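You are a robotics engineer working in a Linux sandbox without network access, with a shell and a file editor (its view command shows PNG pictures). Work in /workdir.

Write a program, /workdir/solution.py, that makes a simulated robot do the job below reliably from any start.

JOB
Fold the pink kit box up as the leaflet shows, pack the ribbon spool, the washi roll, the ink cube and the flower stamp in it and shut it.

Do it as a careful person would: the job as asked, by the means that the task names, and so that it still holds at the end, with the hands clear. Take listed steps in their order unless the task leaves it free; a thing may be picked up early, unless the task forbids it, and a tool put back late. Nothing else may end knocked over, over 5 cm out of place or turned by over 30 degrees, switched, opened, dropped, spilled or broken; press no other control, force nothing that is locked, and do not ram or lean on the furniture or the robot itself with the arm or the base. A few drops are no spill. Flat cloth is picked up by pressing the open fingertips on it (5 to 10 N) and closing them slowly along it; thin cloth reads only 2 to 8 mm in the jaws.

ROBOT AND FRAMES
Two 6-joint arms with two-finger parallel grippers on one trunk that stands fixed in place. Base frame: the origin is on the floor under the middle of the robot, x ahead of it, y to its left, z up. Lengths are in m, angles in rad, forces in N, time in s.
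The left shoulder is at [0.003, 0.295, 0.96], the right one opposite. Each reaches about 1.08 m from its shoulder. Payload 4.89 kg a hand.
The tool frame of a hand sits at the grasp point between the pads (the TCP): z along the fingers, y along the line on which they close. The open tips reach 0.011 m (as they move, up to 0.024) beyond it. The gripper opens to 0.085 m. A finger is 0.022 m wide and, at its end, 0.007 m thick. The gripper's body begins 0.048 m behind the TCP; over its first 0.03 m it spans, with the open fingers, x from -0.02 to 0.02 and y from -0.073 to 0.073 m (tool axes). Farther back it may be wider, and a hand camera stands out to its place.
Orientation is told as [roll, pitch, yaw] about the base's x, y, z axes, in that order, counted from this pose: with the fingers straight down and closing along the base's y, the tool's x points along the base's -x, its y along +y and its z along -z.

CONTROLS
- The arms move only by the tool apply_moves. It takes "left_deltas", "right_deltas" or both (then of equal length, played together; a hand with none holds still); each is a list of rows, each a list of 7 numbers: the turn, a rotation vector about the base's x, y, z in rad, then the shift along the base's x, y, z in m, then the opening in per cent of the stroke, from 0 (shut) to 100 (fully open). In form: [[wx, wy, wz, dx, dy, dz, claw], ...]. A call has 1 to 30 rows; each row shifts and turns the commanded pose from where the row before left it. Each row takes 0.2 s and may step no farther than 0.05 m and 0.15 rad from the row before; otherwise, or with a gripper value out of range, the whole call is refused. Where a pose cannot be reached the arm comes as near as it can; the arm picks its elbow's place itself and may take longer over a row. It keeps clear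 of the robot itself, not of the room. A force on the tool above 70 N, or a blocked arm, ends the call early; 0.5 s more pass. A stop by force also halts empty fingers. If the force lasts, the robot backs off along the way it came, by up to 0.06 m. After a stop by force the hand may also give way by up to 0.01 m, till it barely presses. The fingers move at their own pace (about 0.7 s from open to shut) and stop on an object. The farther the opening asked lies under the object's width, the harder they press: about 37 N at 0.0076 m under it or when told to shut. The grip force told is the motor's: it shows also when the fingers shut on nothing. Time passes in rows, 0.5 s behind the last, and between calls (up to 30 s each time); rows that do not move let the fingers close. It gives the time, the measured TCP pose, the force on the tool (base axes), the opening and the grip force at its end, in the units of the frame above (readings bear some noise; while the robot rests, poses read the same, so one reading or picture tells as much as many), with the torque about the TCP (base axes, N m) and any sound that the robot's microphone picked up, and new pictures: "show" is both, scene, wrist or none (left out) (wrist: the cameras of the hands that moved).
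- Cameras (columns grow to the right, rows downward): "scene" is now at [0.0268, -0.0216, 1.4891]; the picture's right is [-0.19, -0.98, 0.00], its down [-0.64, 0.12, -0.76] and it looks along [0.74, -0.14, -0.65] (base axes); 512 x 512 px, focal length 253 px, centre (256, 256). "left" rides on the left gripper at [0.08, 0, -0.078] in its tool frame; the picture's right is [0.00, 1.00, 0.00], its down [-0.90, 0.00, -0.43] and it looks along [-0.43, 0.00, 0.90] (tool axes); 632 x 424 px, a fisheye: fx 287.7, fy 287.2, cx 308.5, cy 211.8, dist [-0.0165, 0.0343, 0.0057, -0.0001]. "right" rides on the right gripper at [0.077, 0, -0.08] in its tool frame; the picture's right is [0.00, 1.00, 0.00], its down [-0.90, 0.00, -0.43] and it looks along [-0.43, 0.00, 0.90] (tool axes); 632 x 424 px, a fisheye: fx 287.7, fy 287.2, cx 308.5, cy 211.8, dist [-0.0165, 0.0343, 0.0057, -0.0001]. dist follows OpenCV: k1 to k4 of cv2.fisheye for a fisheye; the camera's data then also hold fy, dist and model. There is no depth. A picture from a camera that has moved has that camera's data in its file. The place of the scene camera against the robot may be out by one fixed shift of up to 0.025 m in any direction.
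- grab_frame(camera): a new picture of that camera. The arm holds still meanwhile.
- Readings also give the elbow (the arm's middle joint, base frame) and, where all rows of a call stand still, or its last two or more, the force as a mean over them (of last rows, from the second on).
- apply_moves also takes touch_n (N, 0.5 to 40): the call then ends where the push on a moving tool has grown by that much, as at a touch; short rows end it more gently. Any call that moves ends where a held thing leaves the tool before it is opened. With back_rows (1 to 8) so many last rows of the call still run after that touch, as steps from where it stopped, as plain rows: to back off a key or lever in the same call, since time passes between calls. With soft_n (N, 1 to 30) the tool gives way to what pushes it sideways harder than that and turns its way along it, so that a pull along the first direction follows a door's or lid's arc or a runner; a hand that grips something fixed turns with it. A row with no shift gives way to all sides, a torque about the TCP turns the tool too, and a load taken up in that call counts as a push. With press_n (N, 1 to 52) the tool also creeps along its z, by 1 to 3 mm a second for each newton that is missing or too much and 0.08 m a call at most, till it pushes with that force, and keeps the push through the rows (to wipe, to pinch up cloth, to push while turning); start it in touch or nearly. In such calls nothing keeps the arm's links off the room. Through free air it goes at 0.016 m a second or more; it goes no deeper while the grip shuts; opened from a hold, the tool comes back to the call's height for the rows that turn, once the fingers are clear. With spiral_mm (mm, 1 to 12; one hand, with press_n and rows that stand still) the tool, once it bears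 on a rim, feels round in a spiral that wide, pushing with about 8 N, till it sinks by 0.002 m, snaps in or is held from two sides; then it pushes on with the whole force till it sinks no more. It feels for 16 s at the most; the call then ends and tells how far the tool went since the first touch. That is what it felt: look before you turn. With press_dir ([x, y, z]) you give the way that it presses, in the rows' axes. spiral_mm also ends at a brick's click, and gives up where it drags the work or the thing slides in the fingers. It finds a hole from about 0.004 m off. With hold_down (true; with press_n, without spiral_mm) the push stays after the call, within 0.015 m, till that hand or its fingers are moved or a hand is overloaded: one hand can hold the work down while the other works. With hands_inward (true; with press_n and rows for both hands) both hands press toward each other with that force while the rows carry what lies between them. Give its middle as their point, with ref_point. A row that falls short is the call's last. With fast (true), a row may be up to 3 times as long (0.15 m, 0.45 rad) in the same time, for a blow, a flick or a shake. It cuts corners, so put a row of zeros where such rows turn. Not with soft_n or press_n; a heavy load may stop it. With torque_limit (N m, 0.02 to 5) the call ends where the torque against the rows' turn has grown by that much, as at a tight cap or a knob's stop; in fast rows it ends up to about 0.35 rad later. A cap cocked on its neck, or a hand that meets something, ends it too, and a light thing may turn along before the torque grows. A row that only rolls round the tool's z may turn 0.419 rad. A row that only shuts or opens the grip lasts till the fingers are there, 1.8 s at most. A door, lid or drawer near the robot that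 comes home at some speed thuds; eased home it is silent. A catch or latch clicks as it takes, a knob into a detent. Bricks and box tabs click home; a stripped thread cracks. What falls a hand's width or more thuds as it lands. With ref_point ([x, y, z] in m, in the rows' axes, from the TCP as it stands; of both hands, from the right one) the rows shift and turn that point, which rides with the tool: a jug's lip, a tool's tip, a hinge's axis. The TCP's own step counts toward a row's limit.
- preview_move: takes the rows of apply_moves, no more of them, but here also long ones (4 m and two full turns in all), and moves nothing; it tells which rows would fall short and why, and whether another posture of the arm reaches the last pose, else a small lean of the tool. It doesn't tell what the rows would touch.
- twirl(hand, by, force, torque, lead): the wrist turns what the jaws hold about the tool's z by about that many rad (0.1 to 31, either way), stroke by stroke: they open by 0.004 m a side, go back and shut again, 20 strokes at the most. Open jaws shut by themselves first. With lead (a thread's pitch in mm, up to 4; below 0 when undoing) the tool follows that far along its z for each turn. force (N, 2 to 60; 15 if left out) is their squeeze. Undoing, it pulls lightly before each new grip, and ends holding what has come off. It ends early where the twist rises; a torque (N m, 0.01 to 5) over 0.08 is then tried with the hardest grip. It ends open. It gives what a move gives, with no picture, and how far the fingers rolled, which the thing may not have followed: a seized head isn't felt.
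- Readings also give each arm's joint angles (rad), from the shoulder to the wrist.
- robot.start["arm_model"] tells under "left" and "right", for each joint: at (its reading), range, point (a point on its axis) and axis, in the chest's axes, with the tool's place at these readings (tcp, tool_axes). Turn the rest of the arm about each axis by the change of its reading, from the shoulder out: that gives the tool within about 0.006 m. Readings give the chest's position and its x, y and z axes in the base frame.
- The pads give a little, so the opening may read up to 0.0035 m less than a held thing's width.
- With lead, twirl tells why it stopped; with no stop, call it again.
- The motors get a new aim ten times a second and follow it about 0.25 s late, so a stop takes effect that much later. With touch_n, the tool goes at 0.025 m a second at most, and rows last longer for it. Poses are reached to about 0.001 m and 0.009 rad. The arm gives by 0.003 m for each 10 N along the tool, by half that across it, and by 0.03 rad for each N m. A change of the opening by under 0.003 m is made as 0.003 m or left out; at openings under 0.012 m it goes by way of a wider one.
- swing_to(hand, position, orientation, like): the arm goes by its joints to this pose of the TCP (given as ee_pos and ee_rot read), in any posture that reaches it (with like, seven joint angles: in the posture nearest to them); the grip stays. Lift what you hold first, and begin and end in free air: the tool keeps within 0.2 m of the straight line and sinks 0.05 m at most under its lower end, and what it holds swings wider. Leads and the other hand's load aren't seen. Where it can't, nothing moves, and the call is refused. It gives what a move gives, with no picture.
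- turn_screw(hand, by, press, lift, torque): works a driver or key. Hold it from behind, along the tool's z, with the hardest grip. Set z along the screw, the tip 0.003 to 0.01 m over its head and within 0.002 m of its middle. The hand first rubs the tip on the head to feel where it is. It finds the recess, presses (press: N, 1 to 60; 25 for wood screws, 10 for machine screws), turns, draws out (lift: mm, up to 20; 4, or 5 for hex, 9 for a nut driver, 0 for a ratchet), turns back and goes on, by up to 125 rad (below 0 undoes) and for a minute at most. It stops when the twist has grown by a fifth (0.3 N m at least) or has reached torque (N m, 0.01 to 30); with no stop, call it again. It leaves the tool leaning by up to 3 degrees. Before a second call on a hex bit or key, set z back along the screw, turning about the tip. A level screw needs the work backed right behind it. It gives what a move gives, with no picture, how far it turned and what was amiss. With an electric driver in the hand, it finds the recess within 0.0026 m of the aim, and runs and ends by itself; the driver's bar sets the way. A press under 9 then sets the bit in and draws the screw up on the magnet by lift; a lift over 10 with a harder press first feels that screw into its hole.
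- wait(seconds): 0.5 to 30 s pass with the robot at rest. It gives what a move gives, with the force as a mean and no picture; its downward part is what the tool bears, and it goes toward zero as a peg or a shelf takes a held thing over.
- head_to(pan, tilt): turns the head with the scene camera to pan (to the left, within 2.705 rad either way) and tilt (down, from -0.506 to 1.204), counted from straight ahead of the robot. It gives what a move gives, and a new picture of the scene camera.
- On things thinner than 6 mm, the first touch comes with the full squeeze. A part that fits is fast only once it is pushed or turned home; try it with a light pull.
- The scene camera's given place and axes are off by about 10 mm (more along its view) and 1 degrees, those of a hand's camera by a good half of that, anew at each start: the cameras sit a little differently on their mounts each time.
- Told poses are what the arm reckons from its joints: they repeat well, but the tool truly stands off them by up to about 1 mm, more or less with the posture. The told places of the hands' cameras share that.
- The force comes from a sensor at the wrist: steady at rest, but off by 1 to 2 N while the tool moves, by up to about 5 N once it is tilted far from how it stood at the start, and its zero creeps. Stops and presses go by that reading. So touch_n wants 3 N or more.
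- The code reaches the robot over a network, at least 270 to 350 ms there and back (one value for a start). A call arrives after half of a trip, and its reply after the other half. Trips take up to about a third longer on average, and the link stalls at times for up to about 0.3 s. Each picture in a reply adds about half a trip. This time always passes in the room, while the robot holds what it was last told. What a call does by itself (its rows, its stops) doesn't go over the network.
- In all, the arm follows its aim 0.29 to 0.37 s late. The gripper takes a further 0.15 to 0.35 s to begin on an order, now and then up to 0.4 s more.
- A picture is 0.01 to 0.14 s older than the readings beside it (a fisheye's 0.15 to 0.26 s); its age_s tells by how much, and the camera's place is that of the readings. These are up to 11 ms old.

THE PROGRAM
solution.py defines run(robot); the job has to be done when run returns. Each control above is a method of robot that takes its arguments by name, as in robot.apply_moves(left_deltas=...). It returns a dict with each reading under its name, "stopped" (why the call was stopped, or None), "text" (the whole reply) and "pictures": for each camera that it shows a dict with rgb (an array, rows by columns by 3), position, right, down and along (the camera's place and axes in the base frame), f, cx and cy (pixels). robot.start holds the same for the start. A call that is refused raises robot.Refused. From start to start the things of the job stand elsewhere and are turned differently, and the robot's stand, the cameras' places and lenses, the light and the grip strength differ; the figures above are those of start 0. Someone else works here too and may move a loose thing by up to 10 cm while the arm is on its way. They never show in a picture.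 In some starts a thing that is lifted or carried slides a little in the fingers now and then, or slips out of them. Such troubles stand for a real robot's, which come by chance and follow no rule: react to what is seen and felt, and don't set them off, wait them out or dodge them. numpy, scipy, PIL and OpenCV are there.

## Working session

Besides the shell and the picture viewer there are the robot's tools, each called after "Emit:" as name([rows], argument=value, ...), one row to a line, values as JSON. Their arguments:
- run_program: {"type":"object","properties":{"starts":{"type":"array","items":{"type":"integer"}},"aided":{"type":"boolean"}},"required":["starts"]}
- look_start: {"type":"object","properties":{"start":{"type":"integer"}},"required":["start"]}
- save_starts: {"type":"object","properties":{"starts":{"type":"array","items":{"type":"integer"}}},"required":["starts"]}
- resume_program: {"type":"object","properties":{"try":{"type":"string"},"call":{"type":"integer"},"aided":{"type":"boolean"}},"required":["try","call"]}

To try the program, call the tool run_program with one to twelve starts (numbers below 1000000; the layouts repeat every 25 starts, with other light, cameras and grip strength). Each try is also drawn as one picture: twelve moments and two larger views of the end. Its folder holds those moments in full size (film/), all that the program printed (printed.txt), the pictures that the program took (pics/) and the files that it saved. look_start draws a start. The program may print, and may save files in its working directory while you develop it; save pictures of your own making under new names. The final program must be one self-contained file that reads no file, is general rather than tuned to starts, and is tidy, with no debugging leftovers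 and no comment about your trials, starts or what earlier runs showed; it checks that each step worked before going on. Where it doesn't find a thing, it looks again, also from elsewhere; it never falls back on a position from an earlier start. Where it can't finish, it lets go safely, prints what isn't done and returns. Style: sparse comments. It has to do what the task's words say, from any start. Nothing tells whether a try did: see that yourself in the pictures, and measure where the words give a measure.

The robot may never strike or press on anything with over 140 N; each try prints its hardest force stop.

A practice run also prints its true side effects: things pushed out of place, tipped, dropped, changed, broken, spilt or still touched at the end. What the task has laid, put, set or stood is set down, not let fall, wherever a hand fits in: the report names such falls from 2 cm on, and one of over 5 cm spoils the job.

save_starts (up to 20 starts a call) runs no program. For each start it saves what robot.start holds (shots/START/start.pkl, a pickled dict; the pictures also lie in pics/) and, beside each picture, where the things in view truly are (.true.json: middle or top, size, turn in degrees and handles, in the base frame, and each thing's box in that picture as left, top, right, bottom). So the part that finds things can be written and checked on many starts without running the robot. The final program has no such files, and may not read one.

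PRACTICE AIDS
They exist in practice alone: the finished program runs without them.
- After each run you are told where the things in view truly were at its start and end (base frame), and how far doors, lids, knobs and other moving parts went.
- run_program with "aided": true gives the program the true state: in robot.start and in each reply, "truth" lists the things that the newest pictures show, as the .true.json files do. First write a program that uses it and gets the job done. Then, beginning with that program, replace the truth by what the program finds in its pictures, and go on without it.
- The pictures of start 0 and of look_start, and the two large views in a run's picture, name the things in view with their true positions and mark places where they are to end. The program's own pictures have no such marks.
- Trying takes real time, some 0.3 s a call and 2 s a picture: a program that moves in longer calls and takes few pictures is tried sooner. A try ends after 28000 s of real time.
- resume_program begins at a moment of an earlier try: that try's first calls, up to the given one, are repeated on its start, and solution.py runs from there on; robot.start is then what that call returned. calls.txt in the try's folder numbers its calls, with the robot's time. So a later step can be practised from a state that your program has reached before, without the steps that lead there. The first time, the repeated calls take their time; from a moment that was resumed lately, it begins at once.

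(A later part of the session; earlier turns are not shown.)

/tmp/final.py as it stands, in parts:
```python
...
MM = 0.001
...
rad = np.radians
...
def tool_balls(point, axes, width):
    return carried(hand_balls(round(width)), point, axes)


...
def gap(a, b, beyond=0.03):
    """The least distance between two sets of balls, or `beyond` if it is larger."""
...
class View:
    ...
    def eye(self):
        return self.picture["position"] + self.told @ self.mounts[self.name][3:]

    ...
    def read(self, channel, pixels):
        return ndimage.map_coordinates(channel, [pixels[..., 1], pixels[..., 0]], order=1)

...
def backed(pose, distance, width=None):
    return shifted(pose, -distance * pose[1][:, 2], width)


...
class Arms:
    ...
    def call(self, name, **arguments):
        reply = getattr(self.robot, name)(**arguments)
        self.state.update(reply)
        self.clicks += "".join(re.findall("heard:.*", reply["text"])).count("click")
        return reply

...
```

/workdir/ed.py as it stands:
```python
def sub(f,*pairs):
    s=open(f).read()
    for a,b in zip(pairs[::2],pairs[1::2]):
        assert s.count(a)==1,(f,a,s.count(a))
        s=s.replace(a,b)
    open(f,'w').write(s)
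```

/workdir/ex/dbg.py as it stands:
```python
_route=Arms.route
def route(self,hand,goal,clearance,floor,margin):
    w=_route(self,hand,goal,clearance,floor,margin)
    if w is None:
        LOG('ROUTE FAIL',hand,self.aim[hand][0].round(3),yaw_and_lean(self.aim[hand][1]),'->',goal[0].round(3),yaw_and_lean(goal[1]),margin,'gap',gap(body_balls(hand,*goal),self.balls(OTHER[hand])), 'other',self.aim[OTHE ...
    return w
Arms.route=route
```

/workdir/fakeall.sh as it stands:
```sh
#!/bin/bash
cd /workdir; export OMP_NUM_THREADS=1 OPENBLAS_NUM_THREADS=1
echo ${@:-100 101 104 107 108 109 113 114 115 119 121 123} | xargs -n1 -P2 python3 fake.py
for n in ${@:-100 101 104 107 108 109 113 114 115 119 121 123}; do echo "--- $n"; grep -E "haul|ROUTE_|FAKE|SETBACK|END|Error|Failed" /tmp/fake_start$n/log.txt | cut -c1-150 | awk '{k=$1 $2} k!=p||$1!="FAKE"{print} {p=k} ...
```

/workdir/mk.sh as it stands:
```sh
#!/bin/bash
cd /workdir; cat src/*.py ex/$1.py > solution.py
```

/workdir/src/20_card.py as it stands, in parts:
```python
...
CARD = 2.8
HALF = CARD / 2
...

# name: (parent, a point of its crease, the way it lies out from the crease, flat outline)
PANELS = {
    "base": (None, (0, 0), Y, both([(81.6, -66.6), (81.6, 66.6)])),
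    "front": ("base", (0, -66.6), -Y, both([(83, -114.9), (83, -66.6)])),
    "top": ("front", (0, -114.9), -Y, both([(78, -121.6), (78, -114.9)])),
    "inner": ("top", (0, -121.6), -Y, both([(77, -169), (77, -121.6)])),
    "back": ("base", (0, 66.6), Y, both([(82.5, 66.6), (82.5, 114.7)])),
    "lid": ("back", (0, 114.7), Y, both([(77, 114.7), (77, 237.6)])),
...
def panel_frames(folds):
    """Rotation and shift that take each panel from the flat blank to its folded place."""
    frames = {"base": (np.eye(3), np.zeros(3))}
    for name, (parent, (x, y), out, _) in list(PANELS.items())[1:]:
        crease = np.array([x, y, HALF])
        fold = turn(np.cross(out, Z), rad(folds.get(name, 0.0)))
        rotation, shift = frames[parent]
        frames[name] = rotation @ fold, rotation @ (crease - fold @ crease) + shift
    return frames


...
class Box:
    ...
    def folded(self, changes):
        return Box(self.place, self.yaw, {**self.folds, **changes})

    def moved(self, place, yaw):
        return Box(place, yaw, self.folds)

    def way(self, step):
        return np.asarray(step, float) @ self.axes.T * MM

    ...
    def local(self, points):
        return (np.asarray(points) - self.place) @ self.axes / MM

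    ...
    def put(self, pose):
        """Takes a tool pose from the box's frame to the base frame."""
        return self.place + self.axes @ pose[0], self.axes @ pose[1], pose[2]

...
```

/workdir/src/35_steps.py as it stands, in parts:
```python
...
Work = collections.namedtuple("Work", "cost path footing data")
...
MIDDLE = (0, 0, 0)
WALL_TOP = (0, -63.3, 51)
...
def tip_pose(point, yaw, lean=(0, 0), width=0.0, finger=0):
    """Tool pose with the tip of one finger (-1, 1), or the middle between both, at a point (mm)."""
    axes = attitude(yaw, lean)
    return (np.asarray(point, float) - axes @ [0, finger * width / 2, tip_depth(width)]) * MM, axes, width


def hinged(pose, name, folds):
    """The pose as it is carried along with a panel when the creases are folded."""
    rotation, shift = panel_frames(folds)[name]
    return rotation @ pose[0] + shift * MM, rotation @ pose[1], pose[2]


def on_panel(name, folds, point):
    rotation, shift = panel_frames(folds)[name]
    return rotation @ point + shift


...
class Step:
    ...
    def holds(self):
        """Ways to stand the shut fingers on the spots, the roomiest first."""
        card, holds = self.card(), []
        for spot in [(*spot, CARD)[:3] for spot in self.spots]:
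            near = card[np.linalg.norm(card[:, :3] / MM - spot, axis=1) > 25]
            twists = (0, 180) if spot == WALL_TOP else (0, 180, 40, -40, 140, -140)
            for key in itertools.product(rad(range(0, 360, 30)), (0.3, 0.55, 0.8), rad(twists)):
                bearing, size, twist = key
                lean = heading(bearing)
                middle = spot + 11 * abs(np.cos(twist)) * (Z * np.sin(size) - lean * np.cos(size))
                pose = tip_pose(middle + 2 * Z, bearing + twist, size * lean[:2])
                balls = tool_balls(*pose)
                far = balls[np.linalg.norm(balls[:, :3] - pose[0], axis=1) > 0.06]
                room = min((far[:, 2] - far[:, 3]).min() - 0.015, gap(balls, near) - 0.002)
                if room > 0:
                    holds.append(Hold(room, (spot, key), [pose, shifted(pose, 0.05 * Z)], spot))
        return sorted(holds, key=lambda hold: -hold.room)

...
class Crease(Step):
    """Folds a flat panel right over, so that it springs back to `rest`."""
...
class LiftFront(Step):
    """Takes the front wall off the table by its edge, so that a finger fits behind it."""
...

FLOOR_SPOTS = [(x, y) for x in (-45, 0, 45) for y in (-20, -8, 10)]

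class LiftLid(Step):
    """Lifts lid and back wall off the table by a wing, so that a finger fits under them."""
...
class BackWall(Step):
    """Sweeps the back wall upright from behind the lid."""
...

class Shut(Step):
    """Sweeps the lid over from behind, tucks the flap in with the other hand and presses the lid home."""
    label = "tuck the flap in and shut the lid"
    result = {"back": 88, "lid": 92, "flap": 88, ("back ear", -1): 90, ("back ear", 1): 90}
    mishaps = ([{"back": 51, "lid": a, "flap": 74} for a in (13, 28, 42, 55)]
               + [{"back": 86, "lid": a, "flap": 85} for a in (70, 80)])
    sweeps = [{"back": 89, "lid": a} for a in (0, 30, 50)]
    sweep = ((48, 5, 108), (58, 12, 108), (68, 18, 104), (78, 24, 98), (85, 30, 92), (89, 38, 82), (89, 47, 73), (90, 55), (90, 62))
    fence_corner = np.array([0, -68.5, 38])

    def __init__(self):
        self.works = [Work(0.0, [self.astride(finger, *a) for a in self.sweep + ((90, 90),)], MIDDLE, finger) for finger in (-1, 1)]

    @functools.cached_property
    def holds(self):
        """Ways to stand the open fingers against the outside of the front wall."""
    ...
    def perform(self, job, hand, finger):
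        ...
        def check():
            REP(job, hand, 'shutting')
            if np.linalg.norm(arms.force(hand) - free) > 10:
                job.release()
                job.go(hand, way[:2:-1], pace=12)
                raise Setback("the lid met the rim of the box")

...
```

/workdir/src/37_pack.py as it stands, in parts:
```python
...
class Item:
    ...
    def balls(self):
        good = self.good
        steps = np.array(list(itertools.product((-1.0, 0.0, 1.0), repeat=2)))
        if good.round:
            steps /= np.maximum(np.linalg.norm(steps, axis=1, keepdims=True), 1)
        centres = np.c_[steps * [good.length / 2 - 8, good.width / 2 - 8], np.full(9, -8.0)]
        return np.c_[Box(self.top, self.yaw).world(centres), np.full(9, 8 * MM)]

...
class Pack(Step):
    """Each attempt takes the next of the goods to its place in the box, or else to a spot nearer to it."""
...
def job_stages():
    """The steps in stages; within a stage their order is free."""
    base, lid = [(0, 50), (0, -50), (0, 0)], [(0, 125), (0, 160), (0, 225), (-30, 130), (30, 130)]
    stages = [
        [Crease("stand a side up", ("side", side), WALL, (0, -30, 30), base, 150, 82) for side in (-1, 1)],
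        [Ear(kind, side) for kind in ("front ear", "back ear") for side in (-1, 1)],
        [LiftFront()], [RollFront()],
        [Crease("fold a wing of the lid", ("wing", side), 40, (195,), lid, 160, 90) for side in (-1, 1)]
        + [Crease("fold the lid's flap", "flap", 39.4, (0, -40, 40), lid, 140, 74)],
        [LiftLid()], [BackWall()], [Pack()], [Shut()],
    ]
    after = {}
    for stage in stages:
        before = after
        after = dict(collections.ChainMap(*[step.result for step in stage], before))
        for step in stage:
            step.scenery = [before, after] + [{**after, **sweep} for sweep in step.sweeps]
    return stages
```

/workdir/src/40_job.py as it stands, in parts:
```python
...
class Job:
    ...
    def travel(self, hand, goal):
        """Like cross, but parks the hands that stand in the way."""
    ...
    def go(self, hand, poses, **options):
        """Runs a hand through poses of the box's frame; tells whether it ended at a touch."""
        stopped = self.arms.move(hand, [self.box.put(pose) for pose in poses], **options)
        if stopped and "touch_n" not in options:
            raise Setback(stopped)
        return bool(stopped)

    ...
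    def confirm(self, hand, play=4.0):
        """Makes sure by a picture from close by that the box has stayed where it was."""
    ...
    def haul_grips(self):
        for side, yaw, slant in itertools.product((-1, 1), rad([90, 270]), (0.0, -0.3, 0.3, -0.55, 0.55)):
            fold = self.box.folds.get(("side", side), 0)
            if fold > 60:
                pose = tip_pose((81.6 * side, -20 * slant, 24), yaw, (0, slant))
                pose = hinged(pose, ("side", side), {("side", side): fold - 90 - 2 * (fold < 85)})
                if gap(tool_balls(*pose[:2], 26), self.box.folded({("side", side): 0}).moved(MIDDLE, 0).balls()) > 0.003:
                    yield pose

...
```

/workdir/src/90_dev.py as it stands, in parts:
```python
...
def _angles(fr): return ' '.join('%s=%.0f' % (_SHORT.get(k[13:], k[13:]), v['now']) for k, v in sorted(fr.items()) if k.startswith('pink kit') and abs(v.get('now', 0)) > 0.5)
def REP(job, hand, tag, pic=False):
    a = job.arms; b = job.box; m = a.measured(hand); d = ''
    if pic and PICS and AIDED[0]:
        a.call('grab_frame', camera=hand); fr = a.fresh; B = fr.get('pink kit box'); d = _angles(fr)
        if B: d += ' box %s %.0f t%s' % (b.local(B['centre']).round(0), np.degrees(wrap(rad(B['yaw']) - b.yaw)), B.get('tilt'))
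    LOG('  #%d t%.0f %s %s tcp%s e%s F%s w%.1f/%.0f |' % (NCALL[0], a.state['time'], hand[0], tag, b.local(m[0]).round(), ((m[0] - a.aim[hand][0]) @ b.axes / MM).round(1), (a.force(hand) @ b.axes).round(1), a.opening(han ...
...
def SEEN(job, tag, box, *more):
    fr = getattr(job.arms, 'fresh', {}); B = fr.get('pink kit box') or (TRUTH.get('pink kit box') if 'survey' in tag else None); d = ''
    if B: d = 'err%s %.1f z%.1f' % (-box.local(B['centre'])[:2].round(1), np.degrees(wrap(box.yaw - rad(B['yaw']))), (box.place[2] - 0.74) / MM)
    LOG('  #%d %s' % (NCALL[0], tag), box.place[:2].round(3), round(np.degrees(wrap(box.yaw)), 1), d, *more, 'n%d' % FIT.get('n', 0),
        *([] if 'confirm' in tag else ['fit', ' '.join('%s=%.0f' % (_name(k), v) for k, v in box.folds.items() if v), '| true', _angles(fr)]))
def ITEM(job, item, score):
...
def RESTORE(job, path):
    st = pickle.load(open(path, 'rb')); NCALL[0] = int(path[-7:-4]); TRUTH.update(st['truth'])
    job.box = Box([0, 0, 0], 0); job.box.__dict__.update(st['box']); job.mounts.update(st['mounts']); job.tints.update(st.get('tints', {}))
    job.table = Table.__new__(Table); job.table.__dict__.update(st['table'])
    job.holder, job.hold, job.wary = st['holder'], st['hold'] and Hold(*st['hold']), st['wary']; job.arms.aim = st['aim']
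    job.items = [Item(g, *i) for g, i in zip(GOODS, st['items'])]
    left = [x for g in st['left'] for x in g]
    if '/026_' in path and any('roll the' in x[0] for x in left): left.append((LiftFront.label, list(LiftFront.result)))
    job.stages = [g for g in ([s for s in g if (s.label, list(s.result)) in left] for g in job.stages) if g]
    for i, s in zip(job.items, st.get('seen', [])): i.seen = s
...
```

View /workdir/v.png

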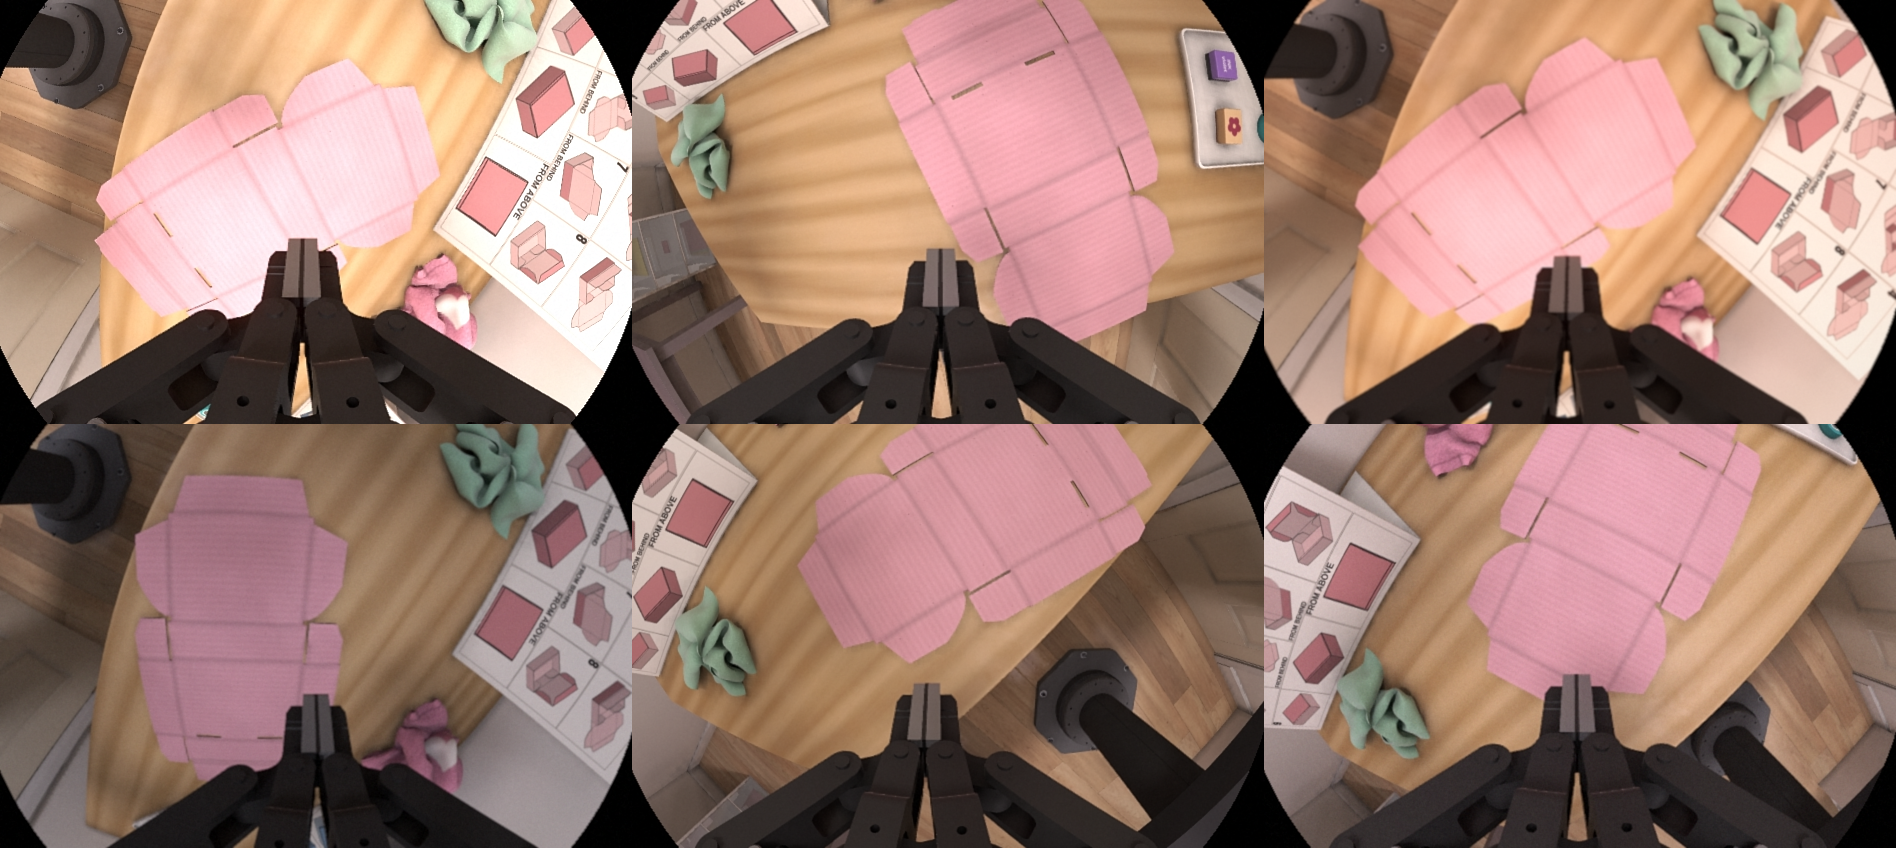

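```bash
cd /workdir; cat src/25_vision.py; grep -n "CK\|^==" runs/031_start262/log.txt | cut -c1-150 | head -60
```

```text
# ---------------------------------------------------------------- pictures

PINK, CARD_BLUE = 0.07, 1.055
MOUNT_PLAY = {"scene": [0.02] * 3 + [0.02] * 3, "left": [0.012] * 3 + [0.006] * 3, "right": [0.012] * 3 + [0.006] * 3}


class View:
    """A picture with its camera; `mounts` holds each camera's error of turn and place, `tint` is its blue cast."""

    def __init__(self, name, picture, mounts, tint=1.0):
        self.name, self.picture, self.mounts = name, picture, mounts
        self.told = np.array([picture["right"], picture["down"], picture["along"]], float).T
        self.focal = np.array([picture["f"], picture.get("fy", picture["f"])], float)
        self.centre = np.array([picture["cx"], picture["cy"]], float)
        self.lens = np.array(picture["dist"], float) if picture.get("model") == "fisheye" else None
        rgb = cv2.GaussianBlur(np.asarray(picture["rgb"], np.float32), (0, 0), 0.8)
        glare = np.clip((rgb[..., 0] - 235) / 20, 0, 1)
        self.rgb = rgb * np.float32([tint, 1, 1 / tint])
        red, green, blue = cv2.split(self.rgb)
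        self.light, self.magenta = red + green + blue, red - 2 * green + blue
        self.red, self.yellow = (red - green) / (self.light + 45), (green - blue) / (self.light + 45)
        self.pink = np.minimum(self.red - 2 * self.yellow, 2 * self.red)
        self.pink += 0.6 * glare * np.maximum(self.pink, 0)
        self.card = ((self.pink > PINK) & (self.light > 90)).astype(np.float32)
        self.wood = ((self.pink < -0.02) & (self.red > 0.02) & (self.light > 120)).astype(np.float32)

    @property
    def eye(self):
        return self.picture["position"] + self.told @ self.mounts[self.name][3:]

    @property
    def axes(self):
        return self.told @ turn(self.mounts[self.name][:3], 1.0)

    def project(self, points):
        seen = (np.asarray(points) - self.eye) @ self.axes
        if self.lens is None:
            return self.centre + self.focal * seen[..., :2] / np.maximum(seen[..., 2:], 1e-3)
        size = np.linalg.norm(seen[..., :2], axis=-1, keepdims=True) + 1e-12
        angle = np.arctan2(size, seen[..., 2:])
        bent = angle * np.polyval([*self.lens[::-1], 1.0], np.minimum(angle, 1.5) ** 2)
        return self.centre + self.focal * bent * seen[..., :2] / size

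    def rays(self, pixels):
        flat = (np.asarray(pixels, float) - self.centre) / self.focal
        if self.lens is None:
            return np.c_[flat, np.ones(len(flat))] @ self.axes.T
        bent = angle = np.linalg.norm(flat, axis=1) + 1e-12
        for _ in range(8):
            angle = bent / np.polyval([*self.lens[::-1], 1.0], np.minimum(angle, 1.5) ** 2)
        return np.c_[flat * (np.sin(angle) / bent)[:, None], np.cos(angle)] @ self.axes.T

    def on_level(self, rays, z):
        return self.eye + rays * ((z - self.eye[2]) / np.minimum(rays[:, 2:], -1e-3))

    def read(self, channel, pixels):
        return ndimage.map_coordinates(channel, [pixels[..., 1], pixels[..., 0]], order=1)

    def from_above(self, channel, middle, size, pitch):
        """The channel as it lies on the level of `middle`; rows run along x, columns along y."""
        steps = (np.arange(size) - (size - 1) / 2) * pitch
        grid = np.stack([*np.meshgrid(steps, steps, indexing="ij"), np.zeros((size, size))], axis=-1) + middle
        return cv2.remap(channel, self.project(grid).astype(np.float32), None, cv2.INTER_LINEAR)


def card_tint(view, box):
    """How much bluer than it truly is the flat card looks in the picture."""
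    pixels = view.project(box.world(box.points()))
    pixels = pixels[view.read(view.card, pixels) > 0.5]
    ratios = view.read(view.rgb[..., 2], pixels) / view.read(view.rgb[..., 1], pixels)
    return np.median(ratios) / CARD_BLUE if len(pixels) > 50 else 1.0


def search_box(view, box, yaws, span, pitch=0.005):
    """The best match of the box's outline, at any of the yaws and up to `span` from its believed place."""
    size = 2 * int(0.4 / pitch) + 1
    wide = size + 2 * int(span / pitch)
    card, wood = (view.from_above(channel, box.place, wide, pitch) for channel in (view.card, view.wood))
    frames, best = panel_frames(box.folds), (-np.inf, box)
    for yaw in yaws:
        trial, shape = Box(box.place, yaw), np.zeros((size, size), np.uint8)
        for name, (rotation, shift) in frames.items():
            corners = trial.world([rotation @ [x, y, HALF] + shift for x, y in PANELS[name][3]])
            cells = (view.on_level(corners - view.eye, box.place[2]) - box.place)[:, 1::-1] / pitch + size // 2
            cv2.fillConvexPoly(shape, np.round(np.clip(cells, -999, 999) * 16).astype(np.int32), 1, shift=4)
        border = cv2.dilate(shape, np.ones((9, 9), np.uint8)) - shape
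        match = (cv2.matchTemplate(card - 2 * wood, shape.astype(np.float32), cv2.TM_CCORR)
                 - 1.5 * cv2.matchTemplate(card, border.astype(np.float32), cv2.TM_CCORR)) * pitch**2
        if match.max() > best[0]:
            step = (np.array(np.unravel_index(match.argmax(), match.shape)) - len(match) // 2) * pitch
            best = (match.max(), Box(box.place + [*step, 0], yaw, box.folds))
    return best


def outline(view, box):
    """The places where the card should border on something else: panel, point on it, pixel, outward normal."""
    names, points, placed = [], [], []
    for name, (rotation, shift) in panel_frames(box.folds).items():
        rim = RIMS[name]
        face = np.full(len(rim), CARD if (box.local(view.eye) - shift) @ rotation[:, 2] > HALF else 0.0)
        names += [name] * len(rim)
        points.append(np.c_[rim[:, :2], face])
        placed.append([np.c_[rim[:, :2] + step, face] @ rotation.T + shift
                       for step in (0, rim[:, 2:], rim[:, :1:-1] * [1, -1])])
    pixels, outward, onward = view.project(box.world(np.concatenate(placed, axis=1)))
    normals = (onward - pixels)[:, ::-1] * [1, -1]
    normals *= (np.sign(np.sum(normals * (outward - pixels), axis=1)) / (np.linalg.norm(normals, axis=1) + 1e-9))[:, None]
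    height, width = view.light.shape
    keep = np.flatnonzero((pixels > 10).all(1) & (pixels < [width - 10, height - 10]).all(1)
                          & (np.linalg.norm(pixels - view.centre, axis=1) < 300))
    for step in (3, 8):
        keep = keep[~box.hides(view.eye, view.rays(pixels[keep] + step * normals[keep]))]
    return [names[i] for i in keep], np.vstack(points)[keep], pixels[keep], normals[keep]


def edges(view, box, reach):
    """Like outline, but with the pixels moved to the nearest edge of the pink; those without one are left out."""
    names, points, pixels, normals = outline(view, box)
    steps = np.arange(-reach - 6, reach + 6.1, 0.5)
    lines = pixels[:, None] + steps[:, None] * normals[:, None]
    magenta, pink, light = (view.read(channel, lines) for channel in (view.magenta, view.pink, view.light))
    at = np.arange(12, len(steps) - 12)
    fall = magenta[:, :-4] - magenta[:, 4:]
    before, here, after = fall[:, at - 3], fall[:, at - 2], fall[:, at - 1]
    good = ((here >= before) & (here > after) & (pink[:, at - 6] > PINK) & (pink[:, at + 7] < PINK)
            & (here > 0.25 * magenta[:, at - 6]) & (light[:, at + 12] > 0.45 * light[:, at - 6]))
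    offsets = steps[at] + 0.25 * (before - after) / np.minimum(before - 2 * here + after, -1e-6)
    keep = np.flatnonzero(good.any(1))
    offset = offsets[keep, np.where(good, abs(offsets), 1e9)[keep].argmin(1)]
    return [names[i] for i in keep], points[keep], pixels[keep] + offset[:, None] * normals[keep], normals[keep]


def fit_box(views, box, reaches=(14, 6, 3), shift=0.05, level=1e-5, calibrate=False):
    """Fits folds, place (within `shift`), level (within `level`) and, if asked, the mounts. Also gives the doubt in mm."""
    creases = [name for name, angle in box.folds.items() if angle]
    cameras = sorted({view.name for view in views}) if calibrate else []
    mounts = views[0].mounts
    prior = np.r_[box.place, box.yaw, [box.folds[name] for name in creases], np.zeros(6 * len(cameras))]
    play = np.r_[shift, shift, level, 6 * shift, [3.0] * len(creases), np.ravel([MOUNT_PLAY[name] for name in cameras])]
    guess = np.r_[np.zeros(4 + len(creases)), np.ravel([mounts[name] / MOUNT_PLAY[name] for name in cameras])]

    def unpack(guess):
        values = prior + play * guess
        mounts.update(zip(cameras, values[4 + len(creases):].reshape(-1, 6)))
        return Box(values[:3], values[3], zip(creases, values[4:]))

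    def misfit(guess, found):
        trial = unpack(guess)
        frames = panel_frames(trial.folds)
        rotations, shifts = (np.array(part) for part in zip(*frames.values()))
        errors = []
        for view, (panels, points, pixels, normals) in zip(views, found):
            placed = np.einsum("nij,nj->ni", rotations[panels], points) + shifts[panels]
            errors.append(np.sum((view.project(trial.world(placed)) - pixels) * normals, axis=1))
        return np.concatenate(errors)

    for reach in reaches:
        found = [edges(view, unpack(guess), reach) for view in views]
        found = [(np.array([list(PANELS).index(name) for name in names], int), *rest) for names, *rest in found]
        for _ in range(4):
            errors = misfit(guess, found)
            slopes = np.array([misfit(guess + step, found) - errors for step in 1e-3 * np.eye(len(guess))]).T / 1e-3
            weights = 0.15 / (1 + (errors / (0.3 * reach)) ** 2)
            spread = np.linalg.inv(slopes.T * weights @ slopes + np.eye(len(guess)))
            guess = guess - spread @ (slopes.T * weights @ errors + guess)
    sigma = np.sqrt(np.diag(spread)) * play
    FIT.update(n=len(errors), rms=np.sqrt(np.mean(errors**2)) if len(errors) else 9, sigma=sigma)
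    return unpack(guess), math.hypot(sigma[0], sigma[1], 0.1 * sigma[3]) / MM


def discord(view, box):
    """The share of the expected outline that has bare table inside it or card outside it."""
    _, _, pixels, normals = outline(view, box)
    step = max(3.0, 0.004 * view.focal[0] / np.linalg.norm(view.eye - box.place))
    inside, outside = pixels - step * normals, pixels + step * normals
    covered = box.hides(view.eye, view.rays(inside))
    wrong = (covered & (view.read(view.wood, inside) > 0.5)) | (view.read(view.card, outside) > 0.5)
    right = (view.read(view.card, inside) > 0.5) & (view.read(view.wood, outside) > 0.5)
    FIT.update(wrong=wrong.sum(), right=right.sum())
    return wrong.sum() / (wrong.sum() + right.sum() + 15)


def likeliest_folds(view, box, choices):
    """Of several sets of folds, those that fit the picture about as well as the best."""
    trials = [box.folded(choice) for choice in choices]
    points = np.unique(np.vstack([trial.points() for trial in trials]).round(), axis=0)
    rays = box.world(points) - view.eye
    pixels = view.project(box.world(points))
    card, wood = view.read(view.card, pixels) > 0.5, view.read(view.wood, pixels) > 0.5
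    faults = np.array([(wood & trial.hides(view.eye, rays, -2)).sum() + (card & ~trial.hides(view.eye, rays, 2)).sum()
                       for trial in trials])
    FIT.update(faults=faults)
    return [choice for choice, count in zip(choices, faults) if count <= 1.1 * faults.min() + 6]
3:CK 26
4:== t65 stand a side up right 0.0108 ((0, 50, 2.8), array([1.57, 0.55, 3.14]))
14:CK 43
15:== t122 stand a side up right 0.0158 ((0, 50, 2.8), array([1.57, 0.55, 3.14]))
22:CK 53
23:== t152 turn a front ear in right 0.015 ((0, 150, 2.8), array([0. , 0.3, 0. ]))
29:CK 66
30:== t192 turn a front ear in right 0.02 ((0, 150, 2.8), array([0. , 0.3, 0. ]))
33:CK 73
34:== t218 turn a back ear in left 0.015 ((0, -140, 2.8), array([ 0. ,  0.3, -0.7]))
40:CK 86
41:== t255 turn a back ear in left 0.02 ((0, -140, 2.8), array([ 0. ,  0.3, -0.7]))
44:CK 93
50:CK 104
51:== t320 lift the front wall right 0.0003 ((0, 25, 2.8), array([ 1.05,  0.55, -0.7 ]))
60:CK 119
61:== t357 roll the front wall over and lock its tabs right 0.0082 ((0, 25, 2.8), array([ 1.05,  0.55, -0.7 ]))
69:CK 141
70:== t402 fold a wing of the lid left 0.0071 ((30, 130, 2.8), array([4.71, 0.55, 3.14]))
81:CK 159
82:== t451 fold a wing of the lid left 0.0071 ((-30, 130, 2.8), array([4.71, 0.55, 3.14]))
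92:CK 176
93:== t494 fold the lid's flap left 0.0101 ((-30, 130, 2.8), array([4.71, 0.55, 3.14]))
101:CK 187
102:== t526 lift the lid off the table left 0.015 ((0, 10, 2.8), array([ 5.24,  0.3 , -0.7 ]))
107:CK 200
108:== t562 raise the back wall left 0.0098 ((0, -63.3, 51), array([3.67, 0.8 , 3.14]))
116:CK 217
117:== t612 pack the goods left 0.02 None
130:CK 233
131:== t651 pack the goods left 0.02 None
144:CK 249
145:== t688 pack the goods left 0.02 None
158:CK 265
159:== t732 pack the goods left 0.02 None
172:CK 281
173:== t774 tuck the flap in and shut the lid left 0.0135 ('fence', np.int64(1))
```

```bash
cd /workdir; cat ed.py; cat > /tmp/e.py <<'E'
from ed import sub
import re
sub('src/20_card.py','''"base": (None, (0, 0), Y, both''','''"base": (None, (0, 66.6), -Y, both''',
 '''"back": ("base", (0, 66.6), Y,''','''"back": (None, (0, 66.6), Y,''',
 '''# name: (parent, a point of its crease, the way it lies out from the crease, flat outline)''',
 '''# name: (parent, a point of its crease, the way it lies out from the crease, flat outline)
# Base and back wall both count from the table, on which their common crease lies.''',
 '''    frames = {"base": (np.eye(3), np.zeros(3))}
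    for name, (parent, (x, y), out, _) in list(PANELS.items())[1:]:''','''    frames = {}
    for name, (parent, (x, y), out, _) in PANELS.items():''',
 '''rotation, shift = frames[parent]''','''rotation, shift = frames[parent] if parent else (np.eye(3), np.zeros(3))''')
s=open('src/35_steps.py').read()
a=s.index('FLOOR_SPOTS = '); b=s.index('class Shut(')
s=s[:a]+'''class Rock(Step):
    """Pinches a side wall and swings the tray about the back crease, through the given tilts."""
    focus = (0, 100, 0)

    def __init__(self, label, tilts, result, mishaps):
        self.label, self.tilts, self.result, self.mishaps = label, tilts, result, mishaps
        self.sweeps, self.works = [], []
        for grip in itertools.product((-1, 1), rad([90, 270]), (-0.85, -0.7, -0.55, -0.35)):
            if abs(grip[2] + rad(max(tilts))) < 1.05:
                path = [self.pinch(grip, tilts[0], 26.0, 50)] + [self.pinch(grip, a, 26.0) for a in self.swing(15)]
                self.works.append(Work(0.0, path + [self.pinch(grip, tilts[-1], 26.0, 50)], (0, 66.6, 0), grip))

    def swing(self, pitch):
        return np.concatenate([np.linspace(a, b, abs(b - a) // pitch + 2) for a, b in itertools.pairwise(self.tilts)])

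    @staticmethod
    def pinch(grip, tilt, width=0.0, away=0.0):
        side, yaw, slant = grip
        pose = tip_pose((82 * side, 12, 26), yaw, (0, slant))
        return hinged(backed(pose, away * MM, width), "base", {"base": tilt})

    def perform(self, job, hand, grip):
        at, first, last = functools.partial(self.pinch, grip), self.tilts[0], self.tilts[-1]
        job.travel(hand, job.box.put(at(first, 26.0, 50)))
        job.confirm(hand, 6.0)
        job.go(hand, [at(first, 26.0)] + [at(first)] * 6, pace=20)
        REP(job, hand, 'pinched', True)
        for a, b in itertools.pairwise(self.tilts):
            for c, d in itertools.pairwise(np.linspace(a, b, 4)):
                job.go(hand, [at(tilt) for tilt in np.linspace(c, d, int(abs(d - c) // 4 + 2))[1:]])
                REP(job, hand, 'tilt %.0f' % d, True)
            if b != last:
                job.arms.call("wait", seconds=7)
        job.go(hand, [at(last, 26.0)] * 4 + [at(last, 26.0, 55)], pace=20)
        REP(job, hand, 'let go', True)


'''+s[b:]
s=s.replace('''            twists = (0, 180) if spot == WALL_TOP else (0, 180, 40, -40, 140, -140)
            for key in itertools.product(rad(range(0, 360, 30)), (0.3, 0.55, 0.8), rad(twists)):''','''            for key in itertools.product(rad(range(0, 360, 30)), (0.3, 0.42, 0.55, 0.8), rad([0, 180, 40, -40, 140, -140])):''')
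s=s.replace('for spot in [(*spot, CARD)[:3] for spot in self.spots]:','for spot in [(*spot, CARD) for spot in self.spots]:')
s=s.replace('sweep = ((48, 5, 108), (58, 12, 108),','sweep = ((41, 0, 108), (50, 4, 108), (58, 12, 108),')
s=s.replace('job.go(hand, way[:2:-1], pace=12)','job.go(hand, way[:3:-1], pace=12)')
s=s.replace('[{"back": 51, "lid": a, "flap": 74} for a in (13, 28, 42, 55)]','[{"back": 49, "lid": a, "flap": 74} for a in (0, 14, 28, 42, 55)]')
open('src/35_steps.py','w').write(s)
sub('src/37_pack.py','''        [Crease("fold a wing of the lid", ("wing", side), 40, (195,), lid, 160, 90)''','''        [Rock("fold the back wall", (0, 90, 46), on_lid, [{"base": 0, "back": 0}, upright])],
        [Crease("fold a wing of the lid", ("wing", side), 40, (195, 204), lid, 160, 90)''',
'''[LiftLid()], [BackWall()], [Pack()]''','''[Rock("stand the box upright", (46, 0), upright, [on_lid])],
        [Pack()]''',
'''    stages = [
''','''    on_lid, upright = {"base": 46, "back": 0}, {"base": 0, "back": 46}
    stages = [
''')
sub('src/40_job.py','''                if gap(tool_balls(*pose[:2], 26), self.box.folded({("side", side): 0}).moved(MIDDLE, 0).balls()) > 0.003:''',
'''                if gap(tool_balls(*pose[:2], 26), self.box.folded({("side", side): 0}).moved(MIDDLE, 0).balls()) > 0.003:''')
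sub('src/90_dev.py','''(-box.local(B['centre'])[:2].round(1),''','''((on_panel('base', box.folds, [0, 0, HALF]) - box.local(B['centre']))[:2].round(1),''',
"'| true', _angles(fr)]","'| true', B and B.get('tilt'), _angles(fr)]",
"""    if '/026_' in path and any('roll the' in x[0] for x in left): left.append((LiftFront.label, list(LiftFront.result)))
""","""    if '/031_' in path: left += [(s.label, list(s.result)) for g in job.stages for s in g if isinstance(s, Rock)]
""")
E
PYTHONPATH=. python3 /tmp/e.py; grep -n "WALL_TOP" src/*.py; for r in runs/031_*; do echo $r $(grep -B1 "fold a wing\|lid's flap" $r/log.txt | grep CK | head -1) $(grep -c "^haul" $r/log.txt); done
```

```text
def sub(f,*pairs):
    s=open(f).read()
    for a,b in zip(pairs[::2],pairs[1::2]):
        assert s.count(a)==1,(f,a,s.count(a))
        s=s.replace(a,b)
    open(f,'w').write(s)
src/35_steps.py:9:WALL_TOP = (0, -63.3, 51)
src/35_steps.py:201:            return at(WALL_TOP[1] + width / 2, z, width)
runs/031_start250 CK 165 1
runs/031_start251 CK 164 1
runs/031_start254 CK 155 1
runs/031_start257 1
runs/031_start259 CK 140 0
runs/031_start261 CK 147 1
runs/031_start262 CK 141 1
runs/031_start264 CK 148 1
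runs/031_start265 CK 204 1
runs/031_start268 CK 171 1
runs/031_start269 CK 149 1
runs/031_start274 CK 148 1
```

```bash
cd /workdir; cat > /tmp/e.py <<'E'
from ed import sub
sub('src/40_job.py','''(0.0, -0.3, 0.3, -0.55, 0.55)):
            fold''','''(0.0, -0.3, 0.3, -0.55, 0.55, -0.85)):
            fold''',
'''{("side", side): fold - 90 - 2 * (fold < 85)})''','''{**self.box.folds, ("side", side): fold - 90 - 2 * (fold < 85)})''')
E
PYTHONPATH=. python3 /tmp/e.py; ./mk.sh dbg; time ./fakeall.sh; grep -h "^==" /tmp/fake_start100/log.txt | cut -c1-150
```

```text
--- 100
haul 1 0.04 0.04 588 goals 1 trials 10 of 10 ('left', array([ 0.723, -0.001,  0.74 ]), -25, 15)
END t701 calls 0 cpu 27 left 0 | 
--- 101
haul 7 0.008 0.052 713 goals 1 trials 9 of 9 ('left', array([0.696, 0.002, 0.74 ]), -168, -86)
END t702 calls 0 cpu 30 left 0 | 
--- 104
haul 7 0.01 0.052 584 goals 15 trials 10 of 10 ('left', array([0.69 , 0.257, 0.74 ]), 20, 73)
END t679 calls 0 cpu 30 left 0 | 
--- 107
haul 1 0.031 0.031 430 goals 81 trials 5 of 9 ('left', array([0.532, 0.421, 0.74 ]), -110, -133)
   FAKE arms touch -0.005 left [0.596 0.485 0.82 ]
haul 1 0.056 0.056 858 goals 43 trials 4 of 4 ('left', array([0.638, 0.315, 0.74 ]), 33, 143)
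END t719 calls 0 cpu 41 left 0 | 
--- 108
haul 7 0.011 0.046 295 goals 1 trials 14 of 14 ('left', array([0.694, 0.009, 0.74 ]), -156, 13)
END t684 calls 0 cpu 23 left 0 | 
--- 109
SETBACK no free way for the left hand
   FAKE arms touch -0.011 left [ 0.629 -0.119  0.818]
END t664 calls 0 cpu 22 left 0 | 
--- 113
haul 1 0.026 0.026 740 goals 3 trials 10 of 10 ('left', array([0.724, 0.015, 0.74 ]), -155, -19)
END t687 calls 0 cpu 28 left 0 | 
--- 114
haul 7 0.003 0.046 405 goals 1 trials 14 of 14 ('left', array([0.744, 0.056, 0.74 ]), -13, -16)
END t696 calls 0 cpu 27 left 0 | 
--- 115
haul 7 0.012 0.055 701 goals 1 trials 9 of 9 ('right', array([0.735, 0.003, 0.74 ]), 0, -107)
END t748 calls 0 cpu 30 left 0 | 
--- 119
haul 1 0.067 0.067 896 goals 1 trials 4 of 4 ('left', array([ 0.723, -0.004,  0.74 ]), -1, 27)
END t704 calls 0 cpu 24 left 0 | 
--- 121
haul 7 0.004 0.044 423 goals 1 trials 10 of 10 ('left', array([ 0.675, -0.007,  0.74 ]), -25, 35)
   FAKE arms touch -0.002 left [ 0.583 -0.012  0.825]
END t706 calls 0 cpu 33 left 0 | 
--- 123
haul 1 0.044 0.044 703 goals 1 trials 14 of 14 ('left', array([ 0.745, -0.012,  0.74 ]), -13, -43)
END t709 calls 0 cpu 29 left 0 | 
== t4 stand a side up left 0.0098 ((0, -50, 2.8), array([4.71, 0.55, 3.14]))
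== t46 stand a side up right 0.0102 ((0, 50, 2.8), array([2.09, 0.55, 0.7 ]))
== t92 turn a front ear in right 0.015 ((0, 150, 2.8), array([2.09, 0.3 , 0.  ]))
== t125 turn a front ear in right 0.0171 ((0, 150, 2.8), array([2.09, 0.3 , 0.  ]))
== t149 turn a back ear in left 0.015 ((0, -140, 2.8), array([0. , 0.3, 0. ]))
== t200 turn a back ear in left 0.015 ((0, -140, 2.8), array([0. , 0.3, 0. ]))
== t232 lift the front wall right 0.001 ((0, 45, 2.8), array([ 1.05,  0.42, -0.7 ]))
== t269 roll the front wall over and lock its tabs right 0.0079 ((0, 45, 2.8), array([ 1.05,  0.42, -0.7 ]))
== t312 fold the back wall left 0.02 None
== t348 fold a wing of the lid left 0.0041 ((30, 130, 2.8), array([4.71, 0.3 , 3.14]))
== t395 fold a wing of the lid left 0.0041 ((-30, 130, 2.8), array([4.71, 0.3 , 3.14]))
== t438 fold the lid's flap left 0.0016 ((30, 130, 2.8), array([ 5.24,  0.3 , -2.44]))
== t479 stand the box upright left 0.02 None
== t502 pack the goods left 0.02 None
== t544 pack the goods left 0.02 None
== t579 pack the goods left 0.02 None
== t614 pack the goods left 0.02 None
== t648 tuck the flap in and shut the lid left 0.0011 ('fence', np.int64(0))
real	2m56.940s
user	5m43.287s
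sys	0m2.761s
```

```bash
cd /workdir; cat > ex/h1.py <<'E'
RESUME={262:('031',141),259:('031',140)}
E
cat ex/dbg.py >> ex/h1.py; ./mk.sh h1; sed -n 138,143p runs/031_start262/calls.txt | cut -c1-200
```

```text
138 398.1 s apply_moves
139 400.1 s apply_moves
140 402.0 s apply_moves
141 402.3 s grab_frame
142 406.0 s apply_moves
143 409.4 s apply_moves
```

Emit:
resume_program(try="031_start262", call=141, aided=true)

```text
start 262: the program ran to its end; ended at 832 s after 170 calls; force stops 0; side effects: none; picture: runs/033_start262/film.png
truly, at the start (base frame, m): pink kit box middle [0.76, -0.028, 0.741], turned -8.0 degrees; ribbon spool middle [0.84, -0.351, 0.754], turned -171.0 degrees; pink kit box inside top [0.76, -0.027, 0.743], turned -8.0 degrees; washi roll middle [0.764, -0.359, 0.752], turned -171.0 degrees; ink cube middle [0.83, -0.266, 0.754], turned -176.0 degrees; flower stamp middle [0.757, -0.274, 0.754], turned -176.0 degrees; pink kit box left back ear middle [0.668, 0.075, 0.741], turned to 0.0 degrees (shut 90.0, open 0.0); pink kit box left side middle [0.655, -0.014, 0.741], turned to -0.0 degrees (shut 90.0, open 0.0); pink kit box left lid wing middle [0.69, 0.162, 0.741], turned to 0.0 degrees (shut 90.0, open 0.0); pink kit box left front ear middle [0.643, -0.106, 0.741], turned to -0.0 degrees (shut 90.0, open 0.0); pink kit box back wall middle [0.772, 0.062, 0.741], turned to -0.0 degrees (shut 90.0, open 0.0); pink kit box lid middle [0.784, 0.146, 0.741], turned to -0.0 degrees (shut 90.0, open 0.0); pink kit box front wall middle [0.748, -0.118, 0.741], turned to -0.0 degrees (shut 90.0, open 0.0); pink kit box wall top middle [0.744, -0.146, 0.741], turned to -0.0 degrees (shut 90.0, open 0.0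); pink kit box lid flap middle [0.795, 0.226, 0.741], turned to 0.0 degrees (shut 90.0, open 0.0); pink kit box inner wall middle [0.74, -0.172, 0.741], turned to 0.0 degrees (shut 90.0, open 0.0)
truly, at the end (base frame, m): pink kit box middle [0.732, -0.002, 0.741], turned 0.0 degrees; pink kit box inside top [0.732, -0.001, 0.743], turned 0.0 degrees; pink kit box wall top middle [0.733, -0.066, 0.79], turned to 90.0 degrees (shut 90.0, open 0.0); goods tray middle [0.797, -0.313, 0.746], turned -174.0 degrees; pink kit box front wall middle [0.733, -0.069, 0.766], turned to 89.4 degrees (shut 90.0, open 0.0); pink kit box left side middle [0.651, -0.003, 0.766], turned to 89.9 degrees (shut 90.0, open 0.0); pink kit box back wall middle [0.732, 0.065, 0.766], turned to 87.4 degrees (shut 90.0, open 0.0); pink kit box left lid wing middle [0.655, 0.001, 0.772], turned to 91.1 degrees (shut 90.0, open 0.0); pink kit box inner wall middle [0.733, -0.062, 0.766], turned to 89.1 degrees (shut 90.0, open 0.0); pink kit box lid flap middle [0.733, -0.058, 0.77], turned to 87.0 degrees (shut 90.0, open 0.0); pink kit box lid middle [0.732, 0.005, 0.789], turned to 92.6 degrees (shut 90.0, open 0.0)
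truly, parts that move: pink kit box left back ear turns from 90 (shut) to 0 (open) degrees: 0 at the start, -12.9 to 147.6 on the way, 89.4 at the end; pink kit box left side turns from 90 (shut) to 0 (open) degrees: -0 at the start, -0 to 140.7 on the way, 89.9 at the end; pink kit box left lid wing turns from 90 (shut) to 0 (open) degrees: 0 at the start, 0 to 154.2 on the way, 91.1 at the end; pink kit box left front ear turns from 90 (shut) to 0 (open) degrees: -0 at the start, -12.9 to 149.5 on the way, 89.6 at the end; pink kit box back wall turns from 90 (shut) to 0 (open) degrees: -0 at the start, -0.4 to 90.5 on the way, 87.4 at the end; pink kit box lid turns from 90 (shut) to 0 (open) degrees: -0 at the start, -0.2 to 92.7 on the way, 92.6 at the end; pink kit box front wall turns from 90 (shut) to 0 (open) degrees: -0 at the start, -2.6 to 91.6 on the way, 89.4 at the end; pink kit box wall top turns from 90 (shut) to 0 (open) degrees: -0 at the start, -0.2 to 97 on the way, 90 at the end
```

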